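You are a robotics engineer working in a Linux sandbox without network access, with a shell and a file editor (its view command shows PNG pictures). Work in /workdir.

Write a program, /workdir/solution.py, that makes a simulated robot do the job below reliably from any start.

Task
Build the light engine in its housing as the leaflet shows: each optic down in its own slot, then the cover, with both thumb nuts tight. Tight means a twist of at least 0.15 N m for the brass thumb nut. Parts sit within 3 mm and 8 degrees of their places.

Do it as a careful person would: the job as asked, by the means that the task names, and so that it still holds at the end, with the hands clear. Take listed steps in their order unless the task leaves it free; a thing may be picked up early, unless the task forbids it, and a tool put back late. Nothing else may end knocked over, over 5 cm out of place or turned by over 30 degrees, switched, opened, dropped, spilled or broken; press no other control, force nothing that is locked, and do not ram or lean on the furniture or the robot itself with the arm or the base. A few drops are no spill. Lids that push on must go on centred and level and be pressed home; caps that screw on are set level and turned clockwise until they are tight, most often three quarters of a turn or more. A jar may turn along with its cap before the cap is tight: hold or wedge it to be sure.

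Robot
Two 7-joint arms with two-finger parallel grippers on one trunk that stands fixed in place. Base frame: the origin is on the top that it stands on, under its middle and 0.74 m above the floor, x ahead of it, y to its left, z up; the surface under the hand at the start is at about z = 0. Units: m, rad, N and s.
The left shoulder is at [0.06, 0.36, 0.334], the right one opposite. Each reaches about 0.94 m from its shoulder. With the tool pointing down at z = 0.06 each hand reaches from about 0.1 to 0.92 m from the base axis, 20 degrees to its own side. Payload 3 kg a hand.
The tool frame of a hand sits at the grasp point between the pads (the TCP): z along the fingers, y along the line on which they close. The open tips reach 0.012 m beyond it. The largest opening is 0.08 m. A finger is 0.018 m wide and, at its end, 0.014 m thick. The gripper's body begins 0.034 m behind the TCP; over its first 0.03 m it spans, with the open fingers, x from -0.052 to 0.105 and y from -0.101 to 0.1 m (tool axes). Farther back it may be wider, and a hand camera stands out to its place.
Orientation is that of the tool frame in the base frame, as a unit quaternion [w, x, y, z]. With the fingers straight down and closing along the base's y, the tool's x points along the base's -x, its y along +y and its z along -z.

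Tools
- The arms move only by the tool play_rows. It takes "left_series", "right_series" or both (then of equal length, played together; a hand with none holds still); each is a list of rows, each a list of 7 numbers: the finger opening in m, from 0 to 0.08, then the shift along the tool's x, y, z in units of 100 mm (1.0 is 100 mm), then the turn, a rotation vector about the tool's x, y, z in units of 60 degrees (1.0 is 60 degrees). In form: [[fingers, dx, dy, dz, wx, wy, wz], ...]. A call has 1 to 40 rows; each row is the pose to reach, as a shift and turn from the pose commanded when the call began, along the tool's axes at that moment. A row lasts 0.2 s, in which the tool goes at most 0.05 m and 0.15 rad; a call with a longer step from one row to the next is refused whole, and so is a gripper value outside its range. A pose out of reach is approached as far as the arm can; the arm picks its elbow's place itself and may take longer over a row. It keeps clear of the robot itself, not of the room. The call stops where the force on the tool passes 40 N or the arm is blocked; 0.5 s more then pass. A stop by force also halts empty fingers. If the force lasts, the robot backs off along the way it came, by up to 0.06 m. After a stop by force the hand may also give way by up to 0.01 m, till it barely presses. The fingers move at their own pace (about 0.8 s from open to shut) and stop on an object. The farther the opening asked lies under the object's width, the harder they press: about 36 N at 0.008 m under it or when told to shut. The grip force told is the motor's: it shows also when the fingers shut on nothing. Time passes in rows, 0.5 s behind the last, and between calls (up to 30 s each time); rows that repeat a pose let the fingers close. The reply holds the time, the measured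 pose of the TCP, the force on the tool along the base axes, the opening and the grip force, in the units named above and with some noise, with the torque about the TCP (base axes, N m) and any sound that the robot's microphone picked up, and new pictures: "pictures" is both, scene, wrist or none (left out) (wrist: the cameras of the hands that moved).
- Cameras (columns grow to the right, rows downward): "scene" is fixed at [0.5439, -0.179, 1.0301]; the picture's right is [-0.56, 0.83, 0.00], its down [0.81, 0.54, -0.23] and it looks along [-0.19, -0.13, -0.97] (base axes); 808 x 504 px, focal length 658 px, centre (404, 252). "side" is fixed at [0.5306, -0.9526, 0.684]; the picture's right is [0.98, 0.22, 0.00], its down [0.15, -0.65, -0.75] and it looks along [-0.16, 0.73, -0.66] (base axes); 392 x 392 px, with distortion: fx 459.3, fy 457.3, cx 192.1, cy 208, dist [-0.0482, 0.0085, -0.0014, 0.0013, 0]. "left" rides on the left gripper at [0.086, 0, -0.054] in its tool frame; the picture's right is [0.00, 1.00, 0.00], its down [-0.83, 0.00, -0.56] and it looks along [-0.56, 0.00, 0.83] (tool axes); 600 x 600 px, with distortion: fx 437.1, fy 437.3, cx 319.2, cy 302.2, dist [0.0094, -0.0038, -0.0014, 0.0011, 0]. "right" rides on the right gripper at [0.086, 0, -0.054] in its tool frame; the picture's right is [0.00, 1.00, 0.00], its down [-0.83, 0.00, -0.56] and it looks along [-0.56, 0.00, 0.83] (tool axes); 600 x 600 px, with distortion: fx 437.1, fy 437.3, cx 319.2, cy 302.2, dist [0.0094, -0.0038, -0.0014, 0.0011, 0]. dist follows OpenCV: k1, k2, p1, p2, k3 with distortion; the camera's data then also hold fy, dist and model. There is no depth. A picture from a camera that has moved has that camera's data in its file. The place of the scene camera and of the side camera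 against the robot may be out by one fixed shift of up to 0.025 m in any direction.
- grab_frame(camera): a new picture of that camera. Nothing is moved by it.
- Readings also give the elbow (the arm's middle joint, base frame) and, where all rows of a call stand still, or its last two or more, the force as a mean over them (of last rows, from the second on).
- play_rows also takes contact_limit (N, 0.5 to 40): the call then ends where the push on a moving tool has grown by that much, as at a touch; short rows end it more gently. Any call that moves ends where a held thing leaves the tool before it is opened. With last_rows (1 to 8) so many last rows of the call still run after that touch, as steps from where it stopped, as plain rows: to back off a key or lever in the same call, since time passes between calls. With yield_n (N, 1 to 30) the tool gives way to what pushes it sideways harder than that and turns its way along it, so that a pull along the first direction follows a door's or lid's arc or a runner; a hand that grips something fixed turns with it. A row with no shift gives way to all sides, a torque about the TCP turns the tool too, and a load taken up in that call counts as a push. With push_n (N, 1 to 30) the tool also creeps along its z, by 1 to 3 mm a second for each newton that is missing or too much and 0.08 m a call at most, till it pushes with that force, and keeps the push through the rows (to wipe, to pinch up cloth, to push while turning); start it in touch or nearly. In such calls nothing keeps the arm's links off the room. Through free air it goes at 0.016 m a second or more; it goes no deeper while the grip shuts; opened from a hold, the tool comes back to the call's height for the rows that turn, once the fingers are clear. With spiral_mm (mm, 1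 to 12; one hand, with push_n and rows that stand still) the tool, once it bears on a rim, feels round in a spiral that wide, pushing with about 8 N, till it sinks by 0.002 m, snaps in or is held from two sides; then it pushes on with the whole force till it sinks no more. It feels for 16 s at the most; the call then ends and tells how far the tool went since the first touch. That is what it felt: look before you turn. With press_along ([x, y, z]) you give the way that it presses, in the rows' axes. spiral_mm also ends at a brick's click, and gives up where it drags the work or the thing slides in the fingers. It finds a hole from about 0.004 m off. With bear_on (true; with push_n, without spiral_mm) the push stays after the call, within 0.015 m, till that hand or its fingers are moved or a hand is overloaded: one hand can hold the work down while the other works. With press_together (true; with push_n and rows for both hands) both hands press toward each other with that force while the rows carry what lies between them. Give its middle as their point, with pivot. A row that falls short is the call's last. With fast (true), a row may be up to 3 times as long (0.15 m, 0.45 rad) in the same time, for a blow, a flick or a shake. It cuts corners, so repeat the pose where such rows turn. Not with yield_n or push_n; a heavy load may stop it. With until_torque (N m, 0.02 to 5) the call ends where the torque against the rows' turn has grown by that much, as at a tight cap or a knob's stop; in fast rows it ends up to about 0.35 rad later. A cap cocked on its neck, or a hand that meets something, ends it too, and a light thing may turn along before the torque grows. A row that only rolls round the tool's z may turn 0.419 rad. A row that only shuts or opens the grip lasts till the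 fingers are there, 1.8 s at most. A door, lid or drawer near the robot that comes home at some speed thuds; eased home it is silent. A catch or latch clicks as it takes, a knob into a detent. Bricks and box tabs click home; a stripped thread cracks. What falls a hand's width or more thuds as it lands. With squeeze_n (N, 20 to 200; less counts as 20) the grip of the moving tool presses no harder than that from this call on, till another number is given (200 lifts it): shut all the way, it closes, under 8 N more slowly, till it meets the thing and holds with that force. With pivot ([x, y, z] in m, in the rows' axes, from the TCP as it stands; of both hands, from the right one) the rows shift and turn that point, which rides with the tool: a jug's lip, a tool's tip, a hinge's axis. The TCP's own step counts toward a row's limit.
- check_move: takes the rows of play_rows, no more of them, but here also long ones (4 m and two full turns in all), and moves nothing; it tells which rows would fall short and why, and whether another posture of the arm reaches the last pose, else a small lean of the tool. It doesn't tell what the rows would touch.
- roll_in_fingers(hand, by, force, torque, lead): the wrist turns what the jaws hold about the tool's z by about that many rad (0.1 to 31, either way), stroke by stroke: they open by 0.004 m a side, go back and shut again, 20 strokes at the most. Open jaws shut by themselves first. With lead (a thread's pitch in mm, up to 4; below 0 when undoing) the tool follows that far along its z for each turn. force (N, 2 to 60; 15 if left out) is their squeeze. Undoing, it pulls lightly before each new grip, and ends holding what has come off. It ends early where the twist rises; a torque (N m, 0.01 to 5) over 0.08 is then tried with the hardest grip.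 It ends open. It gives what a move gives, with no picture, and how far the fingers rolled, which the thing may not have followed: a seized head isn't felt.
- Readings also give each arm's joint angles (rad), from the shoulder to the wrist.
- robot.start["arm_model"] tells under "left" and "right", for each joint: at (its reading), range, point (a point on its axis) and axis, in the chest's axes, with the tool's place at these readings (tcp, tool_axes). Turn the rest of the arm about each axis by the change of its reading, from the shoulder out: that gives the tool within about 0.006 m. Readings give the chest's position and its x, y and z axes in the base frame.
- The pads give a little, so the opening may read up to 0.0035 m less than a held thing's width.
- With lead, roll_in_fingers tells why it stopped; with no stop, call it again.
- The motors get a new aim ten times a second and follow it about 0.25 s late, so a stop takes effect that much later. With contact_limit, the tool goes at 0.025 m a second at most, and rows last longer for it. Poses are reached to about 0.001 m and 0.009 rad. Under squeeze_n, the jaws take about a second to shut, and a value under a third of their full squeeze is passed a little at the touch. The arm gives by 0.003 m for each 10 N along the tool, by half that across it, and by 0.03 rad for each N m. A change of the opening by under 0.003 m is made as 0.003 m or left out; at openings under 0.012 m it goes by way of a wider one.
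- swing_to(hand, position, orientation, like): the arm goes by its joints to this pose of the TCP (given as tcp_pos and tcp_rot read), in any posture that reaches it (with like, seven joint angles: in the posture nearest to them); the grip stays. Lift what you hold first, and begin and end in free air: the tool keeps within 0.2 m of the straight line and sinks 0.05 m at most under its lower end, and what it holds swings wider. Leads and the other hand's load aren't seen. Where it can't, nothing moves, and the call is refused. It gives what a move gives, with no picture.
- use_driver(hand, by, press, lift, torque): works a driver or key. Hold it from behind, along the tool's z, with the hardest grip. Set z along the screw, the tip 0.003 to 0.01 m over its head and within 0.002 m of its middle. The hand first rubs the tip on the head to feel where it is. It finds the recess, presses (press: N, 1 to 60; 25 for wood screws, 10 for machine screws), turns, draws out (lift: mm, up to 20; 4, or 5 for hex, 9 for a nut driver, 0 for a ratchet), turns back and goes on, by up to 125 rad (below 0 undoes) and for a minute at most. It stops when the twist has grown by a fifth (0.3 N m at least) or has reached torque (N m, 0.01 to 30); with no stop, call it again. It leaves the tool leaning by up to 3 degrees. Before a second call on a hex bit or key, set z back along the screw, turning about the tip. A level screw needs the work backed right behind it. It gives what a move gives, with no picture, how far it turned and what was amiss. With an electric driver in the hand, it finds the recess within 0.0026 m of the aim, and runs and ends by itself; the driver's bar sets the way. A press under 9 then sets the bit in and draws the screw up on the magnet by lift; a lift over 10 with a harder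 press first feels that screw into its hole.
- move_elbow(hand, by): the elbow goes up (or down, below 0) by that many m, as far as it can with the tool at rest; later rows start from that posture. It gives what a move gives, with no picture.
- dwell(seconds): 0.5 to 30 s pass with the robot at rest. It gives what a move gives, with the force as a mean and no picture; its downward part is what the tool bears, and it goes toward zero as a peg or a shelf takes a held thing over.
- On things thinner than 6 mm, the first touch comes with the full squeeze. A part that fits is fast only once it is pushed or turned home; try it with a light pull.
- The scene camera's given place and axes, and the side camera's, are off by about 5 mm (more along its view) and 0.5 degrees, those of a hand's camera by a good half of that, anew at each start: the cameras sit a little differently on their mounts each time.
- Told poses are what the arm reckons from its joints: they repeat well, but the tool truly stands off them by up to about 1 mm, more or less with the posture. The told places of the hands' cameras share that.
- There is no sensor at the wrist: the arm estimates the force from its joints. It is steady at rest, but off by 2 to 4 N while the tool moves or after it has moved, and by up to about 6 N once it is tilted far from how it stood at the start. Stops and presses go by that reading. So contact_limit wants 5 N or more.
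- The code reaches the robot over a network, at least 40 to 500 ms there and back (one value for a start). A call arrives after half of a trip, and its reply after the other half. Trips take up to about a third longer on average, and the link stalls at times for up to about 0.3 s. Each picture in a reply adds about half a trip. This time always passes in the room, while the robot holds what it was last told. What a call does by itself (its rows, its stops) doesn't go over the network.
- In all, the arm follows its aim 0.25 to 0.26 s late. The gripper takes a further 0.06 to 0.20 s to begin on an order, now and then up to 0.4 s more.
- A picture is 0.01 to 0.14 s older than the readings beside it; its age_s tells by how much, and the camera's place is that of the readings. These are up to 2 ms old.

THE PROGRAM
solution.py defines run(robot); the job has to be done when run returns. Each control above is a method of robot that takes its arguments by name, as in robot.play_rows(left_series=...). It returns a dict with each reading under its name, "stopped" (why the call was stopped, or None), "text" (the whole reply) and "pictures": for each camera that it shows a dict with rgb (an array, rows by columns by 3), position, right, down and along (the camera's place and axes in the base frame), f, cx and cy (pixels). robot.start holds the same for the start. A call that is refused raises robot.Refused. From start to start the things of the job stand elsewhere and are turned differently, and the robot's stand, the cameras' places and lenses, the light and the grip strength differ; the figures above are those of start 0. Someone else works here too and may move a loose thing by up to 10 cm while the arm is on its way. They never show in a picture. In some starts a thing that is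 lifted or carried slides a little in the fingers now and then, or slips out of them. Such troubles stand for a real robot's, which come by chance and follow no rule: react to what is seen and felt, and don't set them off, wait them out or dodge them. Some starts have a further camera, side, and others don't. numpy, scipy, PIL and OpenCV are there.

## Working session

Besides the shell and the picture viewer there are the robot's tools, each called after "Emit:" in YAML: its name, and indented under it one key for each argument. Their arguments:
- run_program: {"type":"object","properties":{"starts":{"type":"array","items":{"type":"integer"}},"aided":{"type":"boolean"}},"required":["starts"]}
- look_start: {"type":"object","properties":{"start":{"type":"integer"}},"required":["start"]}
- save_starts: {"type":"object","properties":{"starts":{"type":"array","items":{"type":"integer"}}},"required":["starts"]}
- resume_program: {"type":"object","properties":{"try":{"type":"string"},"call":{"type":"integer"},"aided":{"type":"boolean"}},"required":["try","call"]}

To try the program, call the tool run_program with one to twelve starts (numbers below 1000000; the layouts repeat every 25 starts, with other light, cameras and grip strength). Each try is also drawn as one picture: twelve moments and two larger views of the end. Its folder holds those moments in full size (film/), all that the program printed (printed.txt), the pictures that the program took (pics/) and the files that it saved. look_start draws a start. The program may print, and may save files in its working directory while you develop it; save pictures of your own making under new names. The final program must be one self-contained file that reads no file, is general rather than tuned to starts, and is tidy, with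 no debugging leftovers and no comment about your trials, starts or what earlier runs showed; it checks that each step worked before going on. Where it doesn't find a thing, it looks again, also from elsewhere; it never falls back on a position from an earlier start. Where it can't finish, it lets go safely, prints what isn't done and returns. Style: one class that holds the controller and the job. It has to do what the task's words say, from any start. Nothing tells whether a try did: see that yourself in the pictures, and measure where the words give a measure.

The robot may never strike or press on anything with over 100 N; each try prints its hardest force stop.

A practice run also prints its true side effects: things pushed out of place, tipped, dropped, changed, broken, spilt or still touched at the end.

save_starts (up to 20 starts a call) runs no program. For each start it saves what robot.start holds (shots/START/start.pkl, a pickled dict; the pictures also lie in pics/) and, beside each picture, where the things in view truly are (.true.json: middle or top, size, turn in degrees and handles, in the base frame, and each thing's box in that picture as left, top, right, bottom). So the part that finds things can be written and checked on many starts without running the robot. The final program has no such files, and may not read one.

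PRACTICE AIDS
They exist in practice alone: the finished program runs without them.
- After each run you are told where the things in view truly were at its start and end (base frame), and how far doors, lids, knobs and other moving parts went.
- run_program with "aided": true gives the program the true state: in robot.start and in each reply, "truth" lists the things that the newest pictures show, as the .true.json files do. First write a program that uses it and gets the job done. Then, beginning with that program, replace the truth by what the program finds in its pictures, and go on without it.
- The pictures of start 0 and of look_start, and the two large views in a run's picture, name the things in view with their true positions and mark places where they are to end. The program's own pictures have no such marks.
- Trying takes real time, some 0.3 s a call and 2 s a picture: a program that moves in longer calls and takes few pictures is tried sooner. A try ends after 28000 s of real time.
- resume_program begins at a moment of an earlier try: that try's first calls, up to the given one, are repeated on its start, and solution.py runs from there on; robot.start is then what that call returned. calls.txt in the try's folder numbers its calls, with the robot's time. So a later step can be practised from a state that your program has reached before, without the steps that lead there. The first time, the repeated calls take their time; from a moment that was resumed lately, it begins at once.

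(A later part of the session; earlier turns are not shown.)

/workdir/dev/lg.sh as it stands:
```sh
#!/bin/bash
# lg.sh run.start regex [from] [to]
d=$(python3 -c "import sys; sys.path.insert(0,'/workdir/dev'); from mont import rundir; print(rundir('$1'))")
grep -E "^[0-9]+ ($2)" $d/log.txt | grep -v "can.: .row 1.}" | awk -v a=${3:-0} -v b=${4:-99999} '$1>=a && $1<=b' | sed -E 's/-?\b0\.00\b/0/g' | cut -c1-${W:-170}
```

Emit:
run_program:
  starts: [53,54,56,58,59,60,62,65,66,67,69,73]

```text
start 53: the program ran to its end; ended at 1686 s after 735 calls; force stops 1, the hardest at 52 N; side effects: none; picture: runs/046_start53/film.png
truly, at the start (base frame, m): ultraviolet filter middle [0.538, -0.34, 0.027], turned -40.0 degrees; lens array middle [0.476, -0.414, 0.027], turned -40.0 degrees; lens array middle [0.547, -0.432, 0.027], turned -40.0 degrees; polarising converter middle [0.609, -0.359, 0.027], turned -40.0 degrees; condenser middle [0.485, -0.505, 0.027], turned -40.0 degrees; yellow colour splitter middle [0.526, -0.456, 0.027], turned -40.0 degrees; pink colour splitter middle [0.496, -0.389, 0.027], turned -40.0 degrees; fold mirror middle [0.435, -0.463, 0.027], turned -40.0 degrees; fold mirror middle [0.588, -0.383, 0.027], turned -40.0 degrees; fold mirror middle [0.558, -0.316, 0.027], turned -40.0 degrees; relay lens middle [0.517, -0.365, 0.027], turned -40.0 degrees; blue picture panel middle [0.568, -0.407, 0.034], turned -40.0 degrees; green picture panel middle [0.455, -0.438, 0.034], turned -40.0 degrees; red picture panel middle [0.506, -0.481, 0.034], turned -40.0 degrees; cross prism middle [0.095, 0.11, 0.017], turned -124.0 degrees; flanged objective middle [0.179, -0.2, 0.02], turned -36.0 degrees
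truly, at the end (base frame, m): ultraviolet filter middle [0.28, -0.1, 0.031], turned 45.0 degrees; lens array middle [0.297, -0.117, 0.031], turned 45.0 degrees; lens array middle [0.313, -0.133, 0.031], turned 45.0 degrees; polarising converter middle [0.33, -0.151, 0.031], turned 45.0 degrees; condenser middle [0.349, -0.169, 0.031], turned 45.0 degrees; yellow colour splitter middle [0.379, -0.2, 0.031], turned -90.0 degrees; pink colour splitter middle [0.417, -0.237, 0.031], turned -90.0 degrees; fold mirror middle [0.331, -0.247, 0.031], turned 90.0 degrees; fold mirror middle [0.454, -0.274, 0.031], turned -90.0 degrees; fold mirror middle [0.406, -0.323, 0.031], turned 0.0 degrees; relay lens middle [0.43, -0.299, 0.031], turned -45.0 degrees; blue picture panel middle [0.351, -0.268, 0.038], turned 45.0 degrees; green picture panel middle [0.385, -0.268, 0.038], turned -45.0 degrees; red picture panel middle [0.385, -0.302, 0.038], turned 45.0 degrees; cross prism middle [0.368, -0.285, 0.029], turned 135.0 degrees; flanged objective middle [0.331, -0.323, 0.032], turned -45.0 degrees
All optics sit in their slots, the cover is on and both thumb nuts are tight.

start 54: the program ran to its end; ended at 1412 s after 695 calls; force stops 0; side effects: none; picture: runs/046_start54/film.png
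truly, at the start (base frame, m): ultraviolet filter middle [0.62, -0.369, 0.027], turned -78.0 degrees; lens array middle [0.526, -0.389, 0.027], turned -78.0 degrees; lens array middle [0.571, -0.447, 0.027], turned -78.0 degrees; polarising converter middle [0.665, -0.428, 0.027], turned -78.0 degrees; condenser middle [0.477, -0.466, 0.027], turned -78.0 degrees; yellow colour splitter middle [0.539, -0.453, 0.027], turned -78.0 degrees; pink colour splitter middle [0.557, -0.382, 0.027], turned -78.0 degrees; fold mirror middle [0.463, -0.402, 0.027], turned -78.0 degrees; fold mirror middle [0.633, -0.434, 0.027], turned -78.0 degrees; fold mirror middle [0.651, -0.363, 0.027], turned -78.0 degrees; relay lens middle [0.589, -0.376, 0.027], turned -78.0 degrees; blue picture panel middle [0.602, -0.441, 0.034], turned -78.0 degrees; green picture panel middle [0.495, -0.395, 0.034], turned -78.0 degrees; red picture panel middle [0.508, -0.46, 0.034], turned -78.0 degrees; cross prism middle [0.163, -0.225, 0.017], turned 178.0 degrees; flanged objective middle [0.256, -0.406, 0.02], turned -94.0 degrees
truly, at the end (base frame, m): ultraviolet filter middle [0.279, -0.1, 0.031], turned 45.0 degrees; lens array middle [0.296, -0.117, 0.031], turned 45.0 degrees; lens array middle [0.313, -0.134, 0.031], turned 45.0 degrees; polarising converter middle [0.331, -0.151, 0.031], turned 45.0 degrees; condenser middle [0.349, -0.169, 0.031], turned 45.0 degrees; yellow colour splitter middle [0.379, -0.2, 0.031], turned -90.0 degrees; pink colour splitter middle [0.417, -0.237, 0.031], turned -90.0 degrees; fold mirror middle [0.331, -0.247, 0.031], turned 90.0 degrees; fold mirror middle [0.454, -0.275, 0.031], turned -90.0 degrees; fold mirror middle [0.406, -0.323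, 0.031], turned 0.0 degrees; relay lens middle [0.429, -0.299, 0.031], turned -45.0 degrees; blue picture panel middle [0.352, -0.268, 0.038], turned -135.0 degrees; green picture panel middle [0.386, -0.268, 0.038], turned -45.0 degrees; red picture panel middle [0.386, -0.302, 0.038], turned -135.0 degrees; cross prism middle [0.368, -0.285, 0.029], turned -135.0 degrees; flanged objective middle [0.331, -0.322, 0.032], turned -45.0 degrees
All optics sit in their slots, the cover is on and both thumb nuts are tight.

start 56: the program ran to its end; ended at 1430 s after 703 calls; force stops 0; side effects: none; picture: runs/046_start56/film.png
truly, at the start (base frame, m): ultraviolet filter middle [0.555, -0.405, 0.027], turned -40.0 degrees; lens array middle [0.493, -0.478, 0.027], turned -40.0 degrees; lens array middle [0.564, -0.496, 0.027], turned -40.0 degrees; polarising converter middle [0.626, -0.423, 0.027], turned -40.0 degrees; condenser middle [0.502, -0.569, 0.027], turned -40.0 degrees; yellow colour splitter middle [0.543, -0.521, 0.027], turned -40.0 degrees; pink colour splitter middle [0.513, -0.454, 0.027], turned -40.0 degrees; fold mirror middle [0.452, -0.527, 0.027], turned -40.0 degrees; fold mirror middle [0.605, -0.447, 0.027], turned -40.0 degrees; fold mirror middle [0.575, -0.38, 0.027], turned -40.0 degrees; relay lens middle [0.534, -0.429, 0.027], turned -40.0 degrees; blue picture panel middle [0.585, -0.472, 0.034], turned -40.0 degrees; green picture panel middle [0.472, -0.502, 0.034], turned -40.0 degrees; red picture panel middle [0.523, -0.545, 0.034], turned -40.0 degrees; cross prism middle [0.411, -0.114, 0.017], turned -153.0 degrees; flanged objective middle [0.345, -0.046, 0.02], turned 106.0 degrees
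truly, at the end (base frame, m): ultraviolet filter middle [0.28, -0.1, 0.031], turned 45.0 degrees; lens array middle [0.297, -0.117, 0.031], turned 45.0 degrees; lens array middle [0.313, -0.133, 0.031], turned 45.0 degrees; polarising converter middle [0.331, -0.151, 0.031], turned 45.0 degrees; condenser middle [0.349, -0.169, 0.031], turned 45.0 degrees; yellow colour splitter middle [0.379, -0.2, 0.031], turned 90.0 degrees; pink colour splitter middle [0.417, -0.237, 0.031], turned -90.0 degrees; fold mirror middle [0.331, -0.247, 0.031], turned 90.0 degrees; fold mirror middle [0.454, -0.275, 0.031], turned -90.0 degrees; fold mirror middle [0.406, -0.323, 0.031], turned 0.0 degrees; relay lens middle [0.43, -0.298, 0.031], turned -45.0 degrees; blue picture panel middle [0.351, -0.268, 0.038], turned 45.0 degrees; green picture panel middle [0.385, -0.268, 0.038], turned -45.0 degrees; red picture panel middle [0.385, -0.302, 0.038], turned 45.0 degrees; cross prism middle [0.368, -0.285, 0.029], turned 135.0 degrees; flanged objective middle [0.331, -0.322, 0.032], turned -45.0 degrees
All optics sit in their slots, the cover is on and both thumb nuts are tight.

start 58: the program ran to its end; ended at 2992 s after 1304 calls; force stops 0; side effects: none; picture: runs/046_start58/film.png
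truly, at the start (base frame, m): ultraviolet filter middle [0.49, -0.413, 0.027], turned -18.0 degrees; lens array middle [0.461, -0.504, 0.027], turned -18.0 degrees; lens array middle [0.534, -0.494, 0.027], turned -18.0 degrees; polarising converter middle [0.563, -0.403, 0.027], turned -18.0 degrees; condenser middle [0.504, -0.585, 0.027], turned -18.0 degrees; yellow colour splitter middle [0.524, -0.525, 0.027], turned -18.0 degrees; pink colour splitter middle [0.471, -0.474, 0.027], turned -18.0 degrees; fold mirror middle [0.442, -0.565, 0.027], turned -18.0 degrees; fold mirror middle [0.553, -0.433, 0.027], turned -18.0 degrees; fold mirror middle [0.5, -0.383, 0.027], turned -18.0 degrees; relay lens middle [0.481, -0.443, 0.027], turned -18.0 degrees; blue picture panel middle [0.543, -0.464, 0.034], turned -18.0 degrees; green picture panel middle [0.451, -0.535, 0.034], turned -18.0 degrees; red picture panel middle [0.514, -0.555, 0.034], turned -18.0 degrees; cross prism middle [0.223, -0.371, 0.017], turned -132.0 degrees; flanged objective middle [0.204, -0.148, 0.02], turned 62.0 degrees
truly, at the end (base frame, m): ultraviolet filter middle [0.279, -0.099, 0.031], turned 45.0 degrees; lens array middle [0.296, -0.117, 0.031], turned 45.0 degrees; lens array middle [0.313, -0.133, 0.031], turned 45.0 degrees; polarising converter middle [0.33, -0.151, 0.031], turned 45.0 degrees; condenser middle [0.349, -0.169, 0.031], turned 45.0 degrees; yellow colour splitter middle [0.379, -0.2, 0.031], turned 90.0 degrees; pink colour splitter middle [0.417, -0.237, 0.031], turned 90.0 degrees; fold mirror middle [0.331, -0.248, 0.031], turned 90.0 degrees; fold mirror middle [0.454, -0.275, 0.031], turned 90.0 degrees; fold mirror middle [0.406, -0.323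, 0.031], turned 0.0 degrees; relay lens middle [0.43, -0.299, 0.031], turned -45.0 degrees; blue picture panel middle [0.351, -0.268, 0.038], turned 45.0 degrees; green picture panel middle [0.386, -0.268, 0.038], turned -45.0 degrees; red picture panel middle [0.385, -0.302, 0.038], turned 45.0 degrees; cross prism middle [0.368, -0.285, 0.029], turned -45.0 degrees; flanged objective middle [0.331, -0.323, 0.032], turned -45.0 degrees
All optics sit in their slots, the cover is on and both thumb nuts are tight.

start 59: the program ran to its end; ended at 1949 s after 1073 calls; force stops 0; side effects: none; picture: runs/046_start59/film.png
truly, at the start (base frame, m): ultraviolet filter middle [0.55, -0.403, 0.027], turned -66.0 degrees; lens array middle [0.462, -0.443, 0.027], turned -66.0 degrees; lens array middle [0.519, -0.49, 0.027], turned -66.0 degrees; polarising converter middle [0.606, -0.45, 0.027], turned -66.0 degrees; condenser middle [0.431, -0.529, 0.027], turned -66.0 degrees; yellow colour splitter middle [0.49, -0.503, 0.027], turned -66.0 degrees; pink colour splitter middle [0.491, -0.429, 0.027], turned -66.0 degrees; fold mirror middle [0.404, -0.469, 0.027], turned -66.0 degrees; fold mirror middle [0.577, -0.463, 0.027], turned -66.0 degrees; fold mirror middle [0.579, -0.39, 0.027], turned -66.0 degrees; relay lens middle [0.52, -0.416, 0.027], turned -66.0 degrees; blue picture panel middle [0.548, -0.476, 0.034], turned -66.0 degrees; green picture panel middle [0.433, -0.456, 0.034], turned -66.0 degrees; red picture panel middle [0.46, -0.516, 0.034], turned -66.0 degrees; cross prism middle [0.115, -0.201, 0.017], turned 54.0 degrees; flanged objective middle [0.04, -0.133, 0.02], turned 26.0 degrees
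truly, at the end (base frame, m): ultraviolet filter middle [0.279, -0.1, 0.031], turned 45.0 degrees; lens array middle [0.297, -0.117, 0.031], turned 45.0 degrees; lens array middle [0.314, -0.134, 0.031], turned 45.0 degrees; polarising converter middle [0.331, -0.151, 0.031], turned 45.0 degrees; condenser middle [0.349, -0.169, 0.031], turned 45.0 degrees; yellow colour splitter middle [0.379, -0.199, 0.031], turned -90.0 degrees; pink colour splitter middle [0.416, -0.237, 0.031], turned -90.0 degrees; fold mirror middle [0.331, -0.247, 0.031], turned 90.0 degrees; fold mirror middle [0.454, -0.274, 0.031], turned -90.0 degrees; fold mirror middle [0.406, -0.323, 0.031], turned 0.0 degrees; relay lens middle [0.43, -0.299, 0.031], turned -45.0 degrees; blue picture panel middle [0.352, -0.268, 0.038], turned 45.0 degrees; green picture panel middle [0.386, -0.268, 0.038], turned -45.0 degrees; red picture panel middle [0.386, -0.302, 0.038], turned 45.0 degrees; cross prism middle [0.368, -0.285, 0.029], turned 45.0 degrees; flanged objective middle [0.331, -0.322, 0.032], turned -45.0 degrees
All optics sit in their slots, the cover is on and both thumb nuts are tight.

start 60: the program ran to its end; ended at 2075 s after 852 calls; force stops 0; side effects: none; picture: runs/046_start60/film.png
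truly, at the start (base frame, m): ultraviolet filter middle [0.493, -0.424, 0.027], turned -30.0 degrees; lens array middle [0.445, -0.507, 0.027], turned -30.0 degrees; lens array middle [0.518, -0.512, 0.027], turned -30.0 degrees; polarising converter middle [0.566, -0.43, 0.027], turned -30.0 degrees; condenser middle [0.469, -0.595, 0.027], turned -30.0 degrees; yellow colour splitter middle [0.502, -0.54, 0.027], turned -30.0 degrees; pink colour splitter middle [0.461, -0.479, 0.027], turned -30.0 degrees; fold mirror middle [0.412, -0.562, 0.027], turned -30.0 degrees; fold mirror middle [0.55, -0.457, 0.027], turned -30.0 degrees; fold mirror middle [0.509, -0.396, 0.027], turned -30.0 degrees; relay lens middle [0.477, -0.452, 0.027], turned -30.0 degrees; blue picture panel middle [0.534, -0.485, 0.034], turned -30.0 degrees; green picture panel middle [0.429, -0.534, 0.034], turned -30.0 degrees; red picture panel middle [0.485, -0.568, 0.034], turned -30.0 degrees; cross prism middle [0.476, -0.157, 0.017], turned -77.0 degrees; flanged objective middle [0.329, -0.444, 0.02], turned 22.0 degrees
truly, at the end (base frame, m): ultraviolet filter middle [0.279, -0.1, 0.031], turned 45.0 degrees; lens array middle [0.296, -0.117, 0.031], turned 45.0 degrees; lens array middle [0.313, -0.134, 0.031], turned 45.0 degrees; polarising converter middle [0.331, -0.151, 0.031], turned 45.0 degrees; condenser middle [0.349, -0.169, 0.031], turned 45.0 degrees; yellow colour splitter middle [0.379, -0.199, 0.031], turned 90.0 degrees; pink colour splitter middle [0.417, -0.237, 0.031], turned 90.0 degrees; fold mirror middle [0.331, -0.247, 0.031], turned 90.0 degrees; fold mirror middle [0.454, -0.275, 0.031], turned -90.0 degrees; fold mirror middle [0.406, -0.323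, 0.031], turned 0.0 degrees; relay lens middle [0.43, -0.299, 0.031], turned -45.0 degrees; blue picture panel middle [0.352, -0.268, 0.038], turned 45.0 degrees; green picture panel middle [0.386, -0.268, 0.038], turned -45.0 degrees; red picture panel middle [0.385, -0.302, 0.038], turned 45.0 degrees; cross prism middle [0.369, -0.285, 0.029], turned 135.0 degrees; flanged objective middle [0.331, -0.322, 0.032], turned -45.0 degrees
All optics sit in their slots, the cover is on and both thumb nuts are tight.

start 62: the program ran to its end; ended at 1909 s after 744 calls; force stops 0; side effects: none; picture: runs/046_start62/film.png
truly, at the start (base frame, m): ultraviolet filter middle [0.592, -0.405, 0.027], turned -62.0 degrees; lens array middle [0.506, -0.45, 0.027], turned -62.0 degrees; lens array middle [0.565, -0.494, 0.027], turned -62.0 degrees; polarising converter middle [0.65, -0.449, 0.027], turned -62.0 degrees; condenser middle [0.48, -0.538, 0.027], turned -62.0 degrees; yellow colour splitter middle [0.537, -0.508, 0.027], turned -62.0 degrees; pink colour splitter middle [0.535, -0.435, 0.027], turned -62.0 degrees; fold mirror middle [0.45, -0.479, 0.027], turned -62.0 degrees; fold mirror middle [0.622, -0.464, 0.027], turned -62.0 degrees; fold mirror middle [0.62, -0.391, 0.027], turned -62.0 degrees; relay lens middle [0.563, -0.42, 0.027], turned -62.0 degrees; blue picture panel middle [0.594, -0.479, 0.034], turned -62.0 degrees; green picture panel middle [0.478, -0.465, 0.034], turned -62.0 degrees; red picture panel middle [0.508, -0.523, 0.034], turned -62.0 degrees; cross prism middle [0.063, -0.209, 0.017], turned -22.0 degrees; flanged objective middle [0.285, -0.497, 0.02], turned 124.0 degrees
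truly, at the end (base frame, m): ultraviolet filter middle [0.28, -0.1, 0.031], turned 45.0 degrees; lens array middle [0.296, -0.117, 0.031], turned 45.0 degrees; lens array middle [0.313, -0.134, 0.031], turned 45.0 degrees; polarising converter middle [0.33, -0.151, 0.031], turned 45.0 degrees; condenser middle [0.349, -0.169, 0.031], turned 45.0 degrees; yellow colour splitter middle [0.379, -0.2, 0.031], turned -90.0 degrees; pink colour splitter middle [0.417, -0.237, 0.031], turned -90.0 degrees; fold mirror middle [0.331, -0.247, 0.031], turned 90.0 degrees; fold mirror middle [0.454, -0.275, 0.031], turned -90.0 degrees; fold mirror middle [0.406, -0.323, 0.031], turned 0.0 degrees; relay lens middle [0.43, -0.299, 0.031], turned -45.0 degrees; blue picture panel middle [0.352, -0.268, 0.038], turned 45.0 degrees; green picture panel middle [0.385, -0.268, 0.038], turned -45.0 degrees; red picture panel middle [0.385, -0.302, 0.038], turned 45.0 degrees; cross prism middle [0.369, -0.285, 0.029], turned -45.0 degrees; flanged objective middle [0.331, -0.323, 0.032], turned -45.0 degrees
All optics sit in their slots, the cover is on and both thumb nuts are tight.

start 65: the program ran to its end; ended at 2124 s after 905 calls; force stops 0; side effects: none; picture: runs/046_start65/film.png
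truly, at the start (base frame, m): ultraviolet filter middle [0.606, -0.372, 0.027], turned -54.0 degrees; lens array middle [0.528, -0.428, 0.027], turned -54.0 degrees; lens array middle [0.592, -0.463, 0.027], turned -54.0 degrees; polarising converter middle [0.67, -0.407, 0.027], turned -54.0 degrees; condenser middle [0.514, -0.519, 0.027], turned -54.0 degrees; yellow colour splitter middle [0.566, -0.482, 0.027], turned -54.0 degrees; pink colour splitter middle [0.554, -0.409, 0.027], turned -54.0 degrees; fold mirror middle [0.476, -0.465, 0.027], turned -54.0 degrees; fold mirror middle [0.644, -0.426, 0.027], turned -54.0 degrees; fold mirror middle [0.632, -0.353, 0.027], turned -54.0 degrees; relay lens middle [0.58, -0.391, 0.027], turned -54.0 degrees; blue picture panel middle [0.618, -0.444, 0.034], turned -54.0 degrees; green picture panel middle [0.502, -0.447, 0.034], turned -54.0 degrees; red picture panel middle [0.54, -0.5, 0.034], turned -54.0 degrees; cross prism middle [0.091, -0.202, 0.017], turned 147.0 degrees; flanged objective middle [0.241, -0.185, 0.02], turned 23.0 degrees
truly, at the end (base frame, m): ultraviolet filter middle [0.279, -0.099, 0.031], turned 45.0 degrees; lens array middle [0.296, -0.117, 0.031], turned 45.0 degrees; lens array middle [0.313, -0.134, 0.031], turned 45.0 degrees; polarising converter middle [0.331, -0.151, 0.031], turned 45.0 degrees; condenser middle [0.349, -0.169, 0.031], turned 45.0 degrees; yellow colour splitter middle [0.379, -0.2, 0.031], turned -90.0 degrees; pink colour splitter middle [0.416, -0.237, 0.031], turned -90.0 degrees; fold mirror middle [0.331, -0.247, 0.031], turned 90.0 degrees; fold mirror middle [0.454, -0.275, 0.031], turned -90.0 degrees; fold mirror middle [0.406, -0.322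, 0.031], turned 0.0 degrees; relay lens middle [0.43, -0.299, 0.031], turned -45.0 degrees; blue picture panel middle [0.352, -0.268, 0.038], turned 45.0 degrees; green picture panel middle [0.385, -0.268, 0.038], turned -45.0 degrees; red picture panel middle [0.385, -0.302, 0.038], turned 45.0 degrees; cross prism middle [0.369, -0.285, 0.029], turned 135.0 degrees; flanged objective middle [0.331, -0.323, 0.032], turned -45.0 degrees
solution.py:1642: UserWarning: Gimbal lock detected. Setting third angle to zero since it is not possible to uniquely determine all angles.
  yield self.plan(takes, [pose @ inv(rest) @ end for pose in poses if serves(pose)])
All optics sit in their slots, the cover is on and both thumb nuts are tight.

start 66: the program ran to its end; ended at 1722 s after 786 calls; force stops 0; side effects: none; picture: runs/046_start66/film.png
truly, at the start (base frame, m): ultraviolet filter middle [0.641, -0.342, 0.027], turned -54.0 degrees; lens array middle [0.564, -0.399, 0.027], turned -54.0 degrees; lens array middle [0.629, -0.434, 0.027], turned -54.0 degrees; polarising converter middle [0.706, -0.376, 0.027], turned -54.0 degrees; condenser middle [0.552, -0.491, 0.027], turned -54.0 degrees; yellow colour splitter middle [0.603, -0.453, 0.027], turned -54.0 degrees; pink colour splitter middle [0.59, -0.38, 0.027], turned -54.0 degrees; fold mirror middle [0.513, -0.437, 0.027], turned -54.0 degrees; fold mirror middle [0.681, -0.395, 0.027], turned -54.0 degrees; fold mirror middle [0.667, -0.323, 0.027], turned -54.0 degrees; relay lens middle [0.616, -0.361, 0.027], turned -54.0 degrees; blue picture panel middle [0.655, -0.415, 0.034], turned -54.0 degrees; green picture panel middle [0.538, -0.418, 0.034], turned -54.0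 degrees; red picture panel middle [0.578, -0.472, 0.034], turned -54.0 degrees; cross prism middle [0.117, 0.001, 0.017], turned -44.0 degrees; flanged objective middle [0.172, -0.243, 0.02], turned -49.0 degrees
truly, at the end (base frame, m): ultraviolet filter middle [0.279, -0.1, 0.031], turned 45.0 degrees; lens array middle [0.297, -0.117, 0.031], turned 45.0 degrees; lens array middle [0.314, -0.134, 0.031], turned 45.0 degrees; polarising converter middle [0.33, -0.151, 0.031], turned 45.0 degrees; condenser middle [0.349, -0.169, 0.031], turned 45.0 degrees; yellow colour splitter middle [0.379, -0.2, 0.031], turned -90.0 degrees; pink colour splitter middle [0.417, -0.237, 0.031], turned -90.0 degrees; fold mirror middle [0.331, -0.247, 0.031], turned 90.0 degrees; fold mirror middle [0.454, -0.275, 0.031], turned -91.0 degrees; fold mirror middle [0.405, -0.323, 0.031], turned 0.0 degrees; relay lens middle [0.43, -0.298, 0.031], turned -45.0 degrees; blue picture panel middle [0.351, -0.268, 0.038], turned 45.0 degrees; green picture panel middle [0.385, -0.268, 0.038], turned -45.0 degrees; red picture panel middle [0.386, -0.302, 0.038], turned 45.0 degrees; cross prism middle [0.368, -0.285, 0.029], turned -135.0 degrees; flanged objective middle [0.331, -0.323, 0.032], turned -45.0 degrees
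All optics sit in their slots, the cover is on and both thumb nuts are tight.

start 67: the program ran to its end; ended at 1832 s after 751 calls; force stops 0; side effects: none; picture: runs/046_start67/film.png
truly, at the start (base frame, m): ultraviolet filter middle [0.598, -0.373, 0.027], turned -52.0 degrees; lens array middle [0.522, -0.431, 0.027], turned -52.0 degrees; lens array middle [0.588, -0.464, 0.027], turned -52.0 degrees; polarising converter middle [0.664, -0.405, 0.027], turned -52.0 degrees; condenser middle [0.512, -0.523, 0.027], turned -52.0 degrees; yellow colour splitter middle [0.563, -0.484, 0.027], turned -52.0 degrees; pink colour splitter middle [0.547, -0.412, 0.027], turned -52.0 degrees; fold mirror middle [0.472, -0.471, 0.027], turned -52.0 degrees; fold mirror middle [0.638, -0.425, 0.027], turned -52.0 degrees; fold mirror middle [0.623, -0.353, 0.027], turned -52.0 degrees; relay lens middle [0.573, -0.392, 0.027], turned -52.0 degrees; blue picture panel middle [0.613, -0.444, 0.034], turned -52.0 degrees; green picture panel middle [0.497, -0.451, 0.034], turned -52.0 degrees; red picture panel middle [0.537, -0.503, 0.034], turned -52.0 degrees; cross prism middle [0.254, -0.345, 0.017], turned 71.0 degrees; flanged objective middle [0.207, -0.203, 0.02], turned 166.0 degrees
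truly, at the end (base frame, m): ultraviolet filter middle [0.279, -0.099, 0.031], turned 45.0 degrees; lens array middle [0.297, -0.117, 0.031], turned 45.0 degrees; lens array middle [0.314, -0.134, 0.031], turned 45.0 degrees; polarising converter middle [0.331, -0.151, 0.031], turned 45.0 degrees; condenser middle [0.349, -0.169, 0.031], turned 45.0 degrees; yellow colour splitter middle [0.379, -0.199, 0.031], turned -90.0 degrees; pink colour splitter middle [0.416, -0.237, 0.031], turned -90.0 degrees; fold mirror middle [0.331, -0.247, 0.031], turned 90.0 degrees; fold mirror middle [0.454, -0.275, 0.031], turned -90.0 degrees; fold mirror middle [0.406, -0.322, 0.031], turned 0.0 degrees; relay lens middle [0.43, -0.299, 0.031], turned -45.0 degrees; blue picture panel middle [0.351, -0.268, 0.038], turned 45.0 degrees; green picture panel middle [0.385, -0.268, 0.038], turned -45.0 degrees; red picture panel middle [0.385, -0.302, 0.038], turned 45.0 degrees; cross prism middle [0.369, -0.285, 0.029], turned 45.0 degrees; flanged objective middle [0.331, -0.323, 0.032], turned -45.0 degrees
All optics sit in their slots, the cover is on and both thumb nuts are tight.

start 69: the program ran to its end; ended at 1323 s after 621 calls; force stops 0; side effects: none; picture: runs/046_start69/film.png
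truly, at the start (base frame, m): ultraviolet filter middle [0.585, -0.369, 0.027], turned -41.0 degrees; lens array middle [0.523, -0.442, 0.027], turned -41.0 degrees; lens array middle [0.593, -0.461, 0.027], turned -41.0 degrees; polarising converter middle [0.656, -0.388, 0.027], turned -41.0 degrees; condenser middle [0.531, -0.533, 0.027], turned -41.0 degrees; yellow colour splitter middle [0.573, -0.485, 0.027], turned -41.0 degrees; pink colour splitter middle [0.543, -0.418, 0.027], turned -41.0 degrees; fold mirror middle [0.481, -0.49, 0.027], turned -41.0 degrees; fold mirror middle [0.635, -0.412, 0.027], turned -41.0 degrees; fold mirror middle [0.606, -0.345, 0.027], turned -41.0 degrees; relay lens middle [0.564, -0.393, 0.027], turned -41.0 degrees; blue picture panel middle [0.614, -0.437, 0.034], turned -41.0 degrees; green picture panel middle [0.502, -0.466, 0.034], turned -41.0 degrees; red picture panel middle [0.552, -0.509, 0.034], turned -41.0 degrees; cross prism middle [0.525, -0.228, 0.017], turned -114.0 degrees; flanged objective middle [0.327, -0.44, 0.02], turned -29.0 degrees
truly, at the end (base frame, m): ultraviolet filter middle [0.28, -0.1, 0.031], turned 45.0 degrees; lens array middle [0.297, -0.117, 0.031], turned 45.0 degrees; lens array middle [0.313, -0.134, 0.031], turned 45.0 degrees; polarising converter middle [0.331, -0.151, 0.031], turned 45.0 degrees; condenser middle [0.349, -0.169, 0.031], turned 45.0 degrees; yellow colour splitter middle [0.379, -0.2, 0.031], turned -90.0 degrees; pink colour splitter middle [0.417, -0.237, 0.031], turned -90.0 degrees; fold mirror middle [0.331, -0.248, 0.031], turned 90.0 degrees; fold mirror middle [0.454, -0.275, 0.031], turned -90.0 degrees; fold mirror middle [0.406, -0.323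, 0.031], turned 0.0 degrees; relay lens middle [0.43, -0.299, 0.031], turned -45.0 degrees; blue picture panel middle [0.351, -0.268, 0.038], turned 45.0 degrees; green picture panel middle [0.385, -0.268, 0.038], turned -45.0 degrees; red picture panel middle [0.385, -0.302, 0.038], turned 45.0 degrees; cross prism middle [0.369, -0.285, 0.029], turned -135.0 degrees; flanged objective middle [0.331, -0.322, 0.032], turned -45.0 degrees
All optics sit in their slots, the cover is on and both thumb nuts are tight.

start 73: the program ran to its end; ended at 1704 s after 805 calls; force stops 0; side effects: none; picture: runs/046_start73/film.png
truly, at the start (base frame, m): ultraviolet filter middle [0.554, -0.34, 0.027], turned -48.0 degrees; lens array middle [0.482, -0.404, 0.027], turned -48.0 degrees; lens array middle [0.55, -0.431, 0.027], turned -48.0 degrees; polarising converter middle [0.622, -0.367, 0.027], turned -48.0 degrees; condenser middle [0.479, -0.496, 0.027], turned -48.0 degrees; yellow colour splitter middle [0.527, -0.453, 0.027], turned -48.0 degrees; pink colour splitter middle [0.506, -0.382, 0.027], turned -48.0 degrees; fold mirror middle [0.435, -0.446, 0.027], turned -48.0 degrees; fold mirror middle [0.598, -0.389, 0.027], turned -48.0 degrees; fold mirror middle [0.578, -0.318, 0.027], turned -48.0 degrees; relay lens middle [0.53, -0.361, 0.027], turned -48.0 degrees; blue picture panel middle [0.574, -0.41, 0.034], turned -48.0 degrees; green picture panel middle [0.459, -0.425, 0.034], turned -48.0 degrees; red picture panel middle [0.503, -0.474, 0.034], turned -48.0 degrees; cross prism middle [0.196, -0.225, 0.017], turned -143.0 degrees; flanged objective middle [0.422, -0.134, 0.02], turned 29.0 degrees
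truly, at the end (base frame, m): ultraviolet filter middle [0.28, -0.1, 0.031], turned 45.0 degrees; lens array middle [0.297, -0.117, 0.031], turned 45.0 degrees; lens array middle [0.314, -0.134, 0.031], turned 45.0 degrees; polarising converter middle [0.33, -0.151, 0.031], turned 45.0 degrees; condenser middle [0.348, -0.169, 0.031], turned 45.0 degrees; yellow colour splitter middle [0.379, -0.199, 0.031], turned -90.0 degrees; pink colour splitter middle [0.417, -0.237, 0.031], turned -90.0 degrees; fold mirror middle [0.331, -0.247, 0.031], turned 90.0 degrees; fold mirror middle [0.454, -0.274, 0.031], turned -90.0 degrees; fold mirror middle [0.406, -0.323, 0.031], turned 0.0 degrees; relay lens middle [0.429, -0.298, 0.031], turned -45.0 degrees; blue picture panel middle [0.351, -0.268, 0.038], turned 45.0 degrees; green picture panel middle [0.385, -0.268, 0.038], turned -45.0 degrees; red picture panel middle [0.385, -0.301, 0.038], turned 45.0 degrees; cross prism middle [0.369, -0.285, 0.029], turned -135.0 degrees; flanged objective middle [0.331, -0.323, 0.032], turned -45.0 degrees
All optics sit in their slots, the cover is on and both thumb nuts are tight.
```

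```bash
cd /workdir; for s in 53 54 56 58 59 60 62 65 66 67 69 73; do echo "== $s $(W=90 dev/lg.sh 46.$s 'MAP housing')"; W=150 dev/lg.sh 46.$s "SETBACK|STOP s|extra|END|REFUSED|CRASH|jam|clearing" | head -14; done
```

```text
== 53 65 MAP housing [368.77 -284.60 0.02 | 0.15 -0.01 -45.02]
470 SETBACK the objective is not where it was
735 END sim 1685.40 cpu 244.34 wall 255.04
== 54 59 MAP housing [368.51 -285.05 0.02 | 0.05 0.02 -45.02]
695 END sim 1412.40 cpu 102.89 wall 280.02
== 56 59 MAP housing [368.06 -284.90 -0.51 | 0 0.05 -44.95]
472 STOP stopped in row 5 (right hand): the held thing left the tool; the commanded pose is now the measured one
474 SETBACK the cover slipped out of the fingers
703 END sim 1430.30 cpu 149.20 wall 344.56
== 58 61 MAP housing [368.43 -285.33 0.29 | 0.04 0 -45.08]
161 SETBACK the arm was stopped while it carried the prism
309 STOP stopped in row 4 (right hand): the held thing left the tool; the commanded pose is now the measured one
311 SETBACK the mirror slipped out of the fingers
343 STOP stopped in row 6 (right hand): the held thing left the tool; the commanded pose is now the measured one
343 extra {'heard': 'thud'}
345 SETBACK the mirror slipped out of the fingers
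363 clearing condenser 114.09
398 clearing yellow splitter 86.07
867 STOP stopped in row 2 (left hand): the held thing left the tool; the commanded pose is now the measured one
867 jam 33.40 33.00 [0.20 0.10 -0.30]
869 SETBACK the fingers did not close on the objective
1048 extra {'left hand out of reach, approached as far as the arm can': 'row 5 (row 5: the arm would meet the other arm; short by 0.004 m and 0.0 rad)
1059 SETBACK the arm was stopped while it carried the nut
1304 END sim 2992.30 cpu 1094.86 wall 280.77
== 59 56 MAP housing [368.37 -284.96 0.18 | 0.05 -0.03 -45.05]
483 SETBACK the objective is not where it was
498 REFUSED swing_to it found no way there; nothing moved
1073 END sim 1948.60 cpu 577.47 wall 269.73
== 60 62 MAP housing [368.12 -284.74 -0.02 | 0.02 0.06 -45.02]
447 STOP stopped in row 2 (right hand): the held thing left the tool; the commanded pose is now the measured one
447 jam 33.40 33.10 [-0.40 0 0.40]
449 SETBACK the fingers did not close on the objective
563 STOP stopped in row 2 (right hand): the held thing left the tool; the commanded pose is now the measured one
563 jam 33.40 33.10 [-0.70 0.10 -0.20]
565 SETBACK the fingers did not close on the objective
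592 STOP stopped in row 2 (right hand): the held thing left the tool; the commanded pose is now the measured one
592 jam 33.40 33.10 [-0.40 0.20 0.20]
594 SETBACK the fingers did not close on the objective
677 STOP stopped in row 7 (right hand): the held thing left the tool; the commanded pose is now the measured one
679 SETBACK the nut slipped out of the fingers
852 END sim 2074.60 cpu 671.04 wall 241.97
== 62 60 MAP housing [368.14 -285.26 0.63 | -0.02 -0.02 -45.09]
494 SETBACK the fingers did not close on the objective
672 SETBACK the arm does not get the nut to its place
744 END sim 1908.80 cpu 337.31 wall 268.32
== 65 59 MAP housing [368.45 -285.02 0.17 | 0.02 0.02 -45.03]
312 STOP stopped in row 8 (right hand): the held thing left the tool; the commanded pose is now the measured one
314 SETBACK the relay lens slipped out of the fingers
332 clearing ultraviolet filter 44.18
392 SETBACK the fingers did not close on the relay lens
905 END sim 2123.40 cpu 406.72 wall 288.11
== 66 108 MAP housing [368.12 -286.18 0.26 | -0.12 -0.12 -45.09]
523 STOP stopped in row 2 (right hand): the held thing left the tool; the commanded pose is now the measured one
523 jam 33.40 33.30 [-0.10 -0.10 0.20]
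525 SETBACK the fingers did not close on the objective
786 END sim 1721.80 cpu 295.02 wall 257.14
== 67 59 MAP housing [368.16 -285.28 0.22 | -0.01 0.01 -44.98]
266 STOP stopped in row 10 (right hand): the held thing left the tool; the commanded pose is now the measured one
268 SETBACK the pink splitter slipped out of the fingers
751 END sim 1831.60 cpu 278.34 wall 259.72
== 69 60 MAP housing [368.33 -285.35 0.21 | -0.03 -0.09 -45.03]
621 END sim 1322.60 cpu 61.44 wall 249.75
== 73 59 MAP housing [368.12 -285.20 -0.03 | 0.05 -0.02 -45.02]
534 STOP stopped in row 6 (left hand): the held thing left the tool; the commanded pose is now the measured one
536 SETBACK the cover slipped out of the fingers
805 END sim 1704.40 cpu 234.22 wall 280.98
```

```bash
cd /workdir && grep -n "STOP" runs/046_start53/log.txt | grep -v "STOP touch" | cut -c1-200 | head; echo; W=190 dev/lg.sh 46.58 "." 135 165 | grep -v closing; echo; W=230 dev/lg.sh 46.58 "option|extra|short|SETB|gripped|found" 1000 1110
```

```text
338:643 STOP the force on the tool passed its limit at 52 N (the readings are from after the stop); the commanded pose is now the measured one
346:654 STOP the twist at the wrist rose to the torque asked for
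349:658 STOP the twist at the wrist rose to the torque asked for
381:724 STOP the twist at the wrist rose to the torque asked for
384:728 STOP the twist at the wrist rose to the torque asked for

135 short (row 1: the arm would meet the other arm; short by 0.003 m and 0.0 rad; another posture of the arm reaches the last pose
136 short (row 1: the arm would meet the other arm; short by 0.003 m and 0.0 rad; another posture of the arm reaches the last pose
137 short (row 1: the arm would meet the other arm; short by 0.003 m and 0.0 rad; another posture of the arm reaches the last pose
138 short (row 1: the arm would meet the other arm; short by 0.003 m and 0.0 rad; another posture of the arm reaches the last pose
139 short (row 19: the arm would meet the other arm; short by 0.001 m and 0.192 rad; another posture of the arm reaches the last p
140 short (row 13: the arm would meet the other arm; short by 0.001 m and 0.07 rad; no clear posture reaches the last pose from he
141 short (row 1: the arm would meet the other arm; short by 0.003 m and 0.0 rad; another posture of the arm reaches the last pose
142 short (row 1: the arm would meet the other arm; short by 0.003 m and 0.0 rad; another posture of the arm reaches the last pose
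144 elbow left [0.724, 1.023, 0.684, 1.527, -0.284, 0.482, 1.539] 116.72 [-369.08 204.05 443.68]
145 raised [0.77, 0.991, 0.628, 1.532, -0.178, 0.471, 1.478] 104.65 24.80
146 elbow left [0.726, 1.051, 0.67, 1.487, -0.382, 0.452, 0.986] 115.57 [-365.76 204.83 434.68]
147 raised [0.834, 0.984, 0.536, 1.496, -0.136, 0.433, 0.843] 87.49 24.80
148 elbow left [0.801, 1.038, 0.565, 1.44, -0.351, 0.428, 0.38] 94.49 [-367.79 188.49 434.69]
149 raised [0.976, 0.962, 0.353, 1.45, 0.038, 0.405, 0.15] 53.97 24.80
150 elbow left [0.916, 1.018, 0.403, 1.401, -0.188, 0.382, -0.323] 64.74 [-372.64 165.36 435.30]
151 raised [1.005, 0.988, 0.295, 1.405, 0.012, 0.375, -0.442] 44.34 24.80
154 elbow left [0.883, 1.159, 0.412, 1.178, -0.632, 0.426, -1.866] 62.86 [-359.42 174.19 391.60]
155 raised [0.963, 1.127, 0.291, 1.194, -0.438, 0.389, -1.958] 45.01 24.80
158 STOP touch
158 lowered 20.00 [11.06 -0.43 -16.70 | -0.25 0.09 0.13] [-0.20 -2.30 0.30] [0.927, 1.258, 0.34, 1.021]
159 STOP touch
159 lowered 19.90 [9.62 -0.43 -17.43 | 0.01 -0.09 0.30] [0.30 -2.80 0.10] [0.927, 1.251, 0.335, 1.031]
161 SETBACK the arm was stopped while it carried the prism
163 elbow left [0.841, 0.953, 0.421, 1.295, -0.668, 0.539, -2.66] 61.84 [-375.57 187.79 455.59]
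164 raised [0.939, 0.922, 0.278, 1.311, -0.489, 0.496, -2.745] 41.41 32.00

1001 short (row 14: the arm would meet the other arm; short by 0.008 m and 0.0 rad; another posture of the arm reaches the last pos
1003 short (row 17: the arm would meet the other arm; short by 0.033 m and 0.0 rad; another posture of the arm reaches the last pos
1005 short (row 17: the arm would meet the other arm; short by 0.058 m and 0.0 rad; another posture of the arm reaches the last pos
1007 short (row 17: the arm would meet the other arm; short by 0.033 m and 0.0 rad; another posture of the arm reaches the last pos
1009 short (row 17: the arm would meet the other arm; short by 0.058 m and 0.0 rad; another posture of the arm reaches the last pos
1011 short (row 17: the arm would meet the other arm; short by 0.032 m and 0.0 rad; another posture of the arm reaches the last pos
1012 short (row 19: the arm would meet the robot's body; short by 0.007 m and 0.017 rad; no clear posture reaches the last pose fro
1014 short (row 17: the arm would meet the other arm; short by 0.033 m and 0.0 rad; another posture of the arm reaches the last pos
1016 short (row 17: the arm would meet the other arm; short by 0.058 m and 0.0 rad; another posture of the arm reaches the last pos
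1018 short (row 17: the arm would meet the other arm; short by 0.032 m and 0.0 rad; another posture of the arm reaches the last pos
1020 short (row 17: the arm would meet the other arm; short by 0.046 m and 0.0 rad; another posture of the arm reaches the last pos
1022 short (row 17: the arm would meet the other arm; short by 0.033 m and 0.0 rad; another posture of the arm reaches the last pos
1024 short (row 17: the arm would meet the other arm; short by 0.046 m and 0.0 rad; another posture of the arm reaches the last pos
1025 short (row 22: the arm would meet the other arm; short by 0.004 m and 0.0 rad; no clear posture reaches the last pose from her
1027 short (row 17: the arm would meet the other arm; short by 0.058 m and 0.0 rad; another posture of the arm reaches the last pos
1029 short (row 17: the arm would meet the other arm; short by 0.032 m and 0.0 rad; another posture of the arm reaches the last pos
1031 option left nut 22.66 [2.17 1.25 21.75 | 180.00 0 30.00] 23.00 [-80, 580, 22, -36, 0, 0] [-51, 526, 22, 6, 0, 0]
1044 gripped 21.80 [1.20 0.10 1.40] [0.55 -0.45 -0.05 | 0.17 -0.32 -0.01]
1046 short (row 2: the arm would meet the other arm; short by 0.024 m and 0.0 rad; another posture of the arm reaches the last pose
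1047 short (row 2: the arm would meet the other arm; short by 0.024 m and 0.0 rad; another posture of the arm reaches the last pose
1048 extra {'left hand out of reach, approached as far as the arm can': 'row 5 (row 5: the arm would meet the other arm; short by 0.004 m and 0.0 rad)'}
1049 short (row 1: the arm would meet the other arm; short by 0.024 m and 0.0 rad; another posture of the arm reaches the last pose
1050 short (row 1: the arm would meet the other arm; short by 0.024 m and 0.0 rad; another posture of the arm reaches the last pose
1051 short (row 1: the arm would meet the other arm; short by 0.024 m and 0.0 rad; another posture of the arm reaches the last pose
1052 short (row 1: the arm would meet the other arm; short by 0.024 m and 0.0 rad; another posture of the arm reaches the last pose
1053 short (row 1: the arm would meet the other arm; short by 0.024 m and 0.0 rad; another posture of the arm reaches the last pose
1054 short (row 1: the arm would meet the other arm; short by 0.024 m and 0.0 rad; another posture of the arm reaches the last pose
1055 short (row 1: the arm would meet the other arm; short by 0.024 m and 0.0 rad; another posture of the arm reaches the last pose
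1056 short (row 1: the arm would meet the other arm; short by 0.024 m and 0.0 rad; another posture of the arm reaches the last pose
1059 SETBACK the arm was stopped while it carried the nut
1077 short (row 21: the arm would meet the other arm; short by 0.018 m and 0.105 rad; no clear posture reaches the last pose from h
1084 short (row 4: the arm would meet the other arm; short by 0.006 m and 0.14 rad; no clear posture reaches the last pose from her
1088 found nut slant 0 [-200.81 -97.27 7.92]   
1089 short (row 2: the arm would meet the other arm; short by 0.015 m and 0.052 rad; no clear posture reaches the last pose from he
1090 short (row 4: the arm would meet the other arm; short by 0.007 m and 0.07 rad; no clear posture reaches the last pose from her
1091 short (row 3: the arm would meet the other arm; short by 0.02 m and 0.087 rad; no clear posture reaches the last pose from her
1092 short (row 3: the arm would meet the other arm; short by 0.01 m and 0.07 rad; no clear posture reaches the last pose from here
1093 short (row 3: the arm would meet the other arm; short by 0.009 m and 0.07 rad; no clear posture reaches the last pose from her
1094 short (row 5: the arm would meet the other arm; short by 0.005 m and 0.07 rad; no clear posture reaches the last pose from her
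1095 short (row 2: the arm would meet the other arm; short by 0.038 m and 0.07 rad; no clear posture reaches the last pose from her
1096 short (row 11: the arm would meet the robot's body; short by 0.003 m and 0.0 rad; another posture of the arm reaches the last 
1097 short (row 11: the arm would meet the other arm; short by 0.011 m and 0.052 rad; no clear posture reaches the last pose from h
1098 short (row 9: the arm would meet the robot's body; short by 0.008 m and 0.297 rad; no clear posture reaches the last pose from
1100 option left nut 34.68 [1.77 1.77 21.50 | 180.00 15.00 45.00] 23.00 [-80, 630, 22, -27, -14, -5] [-51, 526, 22, -9, -12, -9]
```

```bash
cd /workdir && W=190 dev/lg.sh 46.62 "." 478 496; echo; W=190 dev/lg.sh 46.62 "." 640 700 | grep -v closing; echo;  W=190 dev/lg.sh 46.66 "cal|seek housing|leaflet|short" 0 108 | head -40
```

```text
478 seat converter 2 0.87 0.81 145 [-0.32 1.59 -0.89 | 1.52 0.47 0.09]
478 STEP objective
478 unwind [-0.503, -0.3, 1.29, 2.784, 0.394, 0.651, -0.637] [-61.84 72.23 -14.22]
478 elbow right [-0.503, -0.3, 1.29, 2.784, 0.394, 0.651, -0.637] 96.14 [-254.65 -214.68 642.29]
479 raised [-0.44, -0.251, 1.211, 2.789, 0.309, 0.634, -0.576] 79.05 42.00
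482 unwound [-0.508, -0.429, 0.175, 2.381, 0.077, 1.189, -0.072]
482 takes objective 0 264
484 option right objective 33.48 [0 9.85 24.00 | 180.00 -28.00 90.00] 30.00 [-34, 258, 24, 23, -26, 10] [18, 497, 24, -3, -19, 21]
486 locate objective 0.70 261 [285.14 -496.97 0 | 0 0 123.57] [-0.45 -2.44 0 | 0 0 -0.86]
490 closing 33.00 33.90 [0.10 0.50 -0.10]
491 closing 29.90 33.60 [-0.10 0.40 -0.30]
492 gripped 33.60 [-0.20 -1.00 -0.80] [0.02 -0.30 0.47 | -0.08 -0.22 0.15]
494 SETBACK the fingers did not close on the objective

642 option left nut 40.28 [0 0 16.50 | 180.00 0 0] 22 [-73, 615, 16, -45, 0, 0] [-58, 780, 72, -32, 0, 0]
647 locate nut 0.95 150 [238.39 -228.67 0 | 0 0 16.87] [0.39 -0.22 0 | 0 0 0]
654 gripped 21.00 [0.40 0.40 -0.40] [-0.09 0.01 -0.10 | -0.07 0.45 -0.03]
660 housing 0.97 36 [1.15 -0.05 -0.66 | -0.01 0.04 0.08]
661 lowered 3.72 [-0.27 0.42 -3.73 | -0.14 0.02 -0.03] [-1.20 1.40 9.10] [0.991, 1.091, 0.024, 1.004]
663 lowered 3.82 [-0.20 0.78 -3.83 | -0.03 0.07 -0.03] [-0.50 2.10 7.40] [0.991, 1.093, 0.024, 0.998]
665 lowered 3.72 [0.65 0.92 -3.72 | -0.14 0.02 -0.03] [-1.30 0.30 7.60] [0.99, 1.091, 0.026, 1.004]
670 lowered 0 [-0.46 0.12 0 | 0.08 -0.14 0] [0.40 0.60 3.70] [0.895, 1.028, -0.038, 1.297]
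672 SETBACK the arm does not get the nut to its place
686 rack 1.00 66 [549.21 -463.04 -0.48 | 0 0 -62.78]
686 candidate nut 3 0.83 100.84 [538.22 -200.56 0.26 | 1.90 3.70 95.18]

8 seek housing 0.82 0.96 179 [347.49 -293.80 0 | 0 0 -44.98]
8 seek housing 0.50 0.07 28 [-260.25 265.53 0 | 0 0 -130.93]
8 seek housing 0.49 0.42 19 [-38.26 330.61 0 | 0 0 53.09]
8 seek housing 0.41 0.36 175 [325.79 -80.21 0 | 0 0 135.47]
13 seek housing 0.85 0.99 311 [369.59 -288.86 0 | 0 0 -44.85]
14 short (row 12: the arm would meet the other arm; short by 0.007 m and 0.07 rad; no clear posture reaches the last pose from he
15 short (row 8: the arm would meet the other arm; short by 0.017 m and 0.087 rad; no clear posture reaches the last pose from he
16 short (row 15: the arm would meet the other arm; short by 0.004 m and 0.052 rad; no clear posture reaches the last pose from h
17 short (row 6: the arm would meet the other arm; short by 0.022 m and 0.035 rad; no clear posture reaches the last pose from he
18 short (row 20: the arm would meet the other arm; short by 0.01 m and 0.122 rad; no clear posture reaches the last pose from he
21 leaflet 1 0.31 120 [-93.88 226.08 1.55 | 0 0 4.51]
22 short (row 10: the arm would meet the other arm; short by 0.024 m and 0.052 rad; no clear posture reaches the last pose from h
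23 short (row 8: the arm would meet the other arm; short by 0.022 m and 0.0 rad; no clear posture reaches the last pose from here
24 short (row 14: the arm would meet the other arm; short by 0.007 m and 0.017 rad; no clear posture reaches the last pose from h
25 short (row 7: the arm would meet the other arm; short by 0.019 m and 0.035 rad; no clear posture reaches the last pose from he
26 short (row 11: the arm would meet the other arm; short by 0.007 m and 0.017 rad; no clear posture reaches the last pose from h
29 leaflet 2 0.35 245 [-93.95 226.41 1.68 | 0 0 4.30]
30 short (row 24: the arm would meet the other arm; short by 0.009 m and 0.122 rad; no clear posture reaches the last pose from h
31 short (row 19: the arm would meet the other arm; short by 0.006 m and 0.07 rad; no clear posture reaches the last pose from he
32 short (row 28: the arm would meet the other arm; short by 0.011 m and 0.157 rad; no clear posture reaches the last pose from h
33 short (row 16: the arm would meet the other arm; short by 0.015 m and 0.122 rad; no clear posture reaches the last pose from h
34 short (row 31: the arm would meet the other arm; short by 0.006 m and 0.087 rad; no clear posture reaches the last pose from h
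37 leaflet 3 0.58 385 [-98.77 229.44 -5.53 | 0 0 -2.34]
40 cal 0.99 467 [0 0.08 -0.39 -0.25 0.11 0.05 1.47 0.87 -0.03 -0.02 0.02 0.09] 0.25
43 cal 0.99 597 [1.08 -4.48 -2.25 -0.32 0.08 0.16 -3.30 0.48 0.09 -0.03 0.03 0.02] 0.24
46 cal 0.98 432 [1.72 -4.52 -2.18 -0.43 0.06 0.29 -2.98 1.04 0.16 -0.03 -0.02 -0.10] 0.24
49 cal 0.99 623 [1.98 -4.39 -2.22 -0.46 0.03 0.34 -2.82 1.18 0.29 -0.04 -0.10 -0.16] 0.24
52 cal 0.98 539 [1.45 -4.96 -1.54 -0.49 0.09 0.30 -2.88 0.80 -0.39 -0.09 -0.11 -0.14] 0.38
55 cal 0.98 387 [1.48 -4.89 -1.78 -0.49 0.09 0.37 -2.98 0.86 -0.21 -0.08 -0.12 -0.20] 0.39
58 cal 0.99 521 [1.59 -5.09 -1.79 -0.57 0.05 0.35 -2.91 0.83 -0.08 -0.07 -0.13 -0.20] 0.42
61 cal 0.98 417 [1.64 -4.91 -1.92 -0.53 0.04 0.38 -2.96 0.86 0.03 -0.13 -0.13 -0.22] 0.42
64 cal 0.99 548 [1.62 -4.79 -2.15 -0.54 0.04 0.39 -2.93 0.86 0.26 -0.12 -0.12 -0.24] 0.45
68 short (row 1: the arm would meet the other arm; short by 0.021 m and 0.052 rad; another posture of the arm reaches the last po
69 short (row 1: the arm would meet the other arm; short by 0.028 m and 0.0 rad; another posture of the arm reaches the last pose
70 short (row 1: the arm would meet the other arm; short by 0.015 m and 0.052 rad; another posture of the arm reaches the last po
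71 short (row 1: the arm would meet the other arm; short by 0.011 m and 0.017 rad; another posture of the arm reaches the last po
72 short (row 1: the arm would meet the other arm; short by 0.027 m and 0.052 rad; another posture of the arm reaches the last po
73 short (row 1: the arm would meet the other arm; short by 0.014 m and 0.07 rad; another posture of the arm reaches the last pos
74 short (row 1: the arm would meet the other arm; short by 0.012 m and 0.052 rad; another posture of the arm reaches the last po
75 short (row 1: the arm would meet the other arm; short by 0.014 m and 0.07 rad; another posture of the arm reaches the last pos
```

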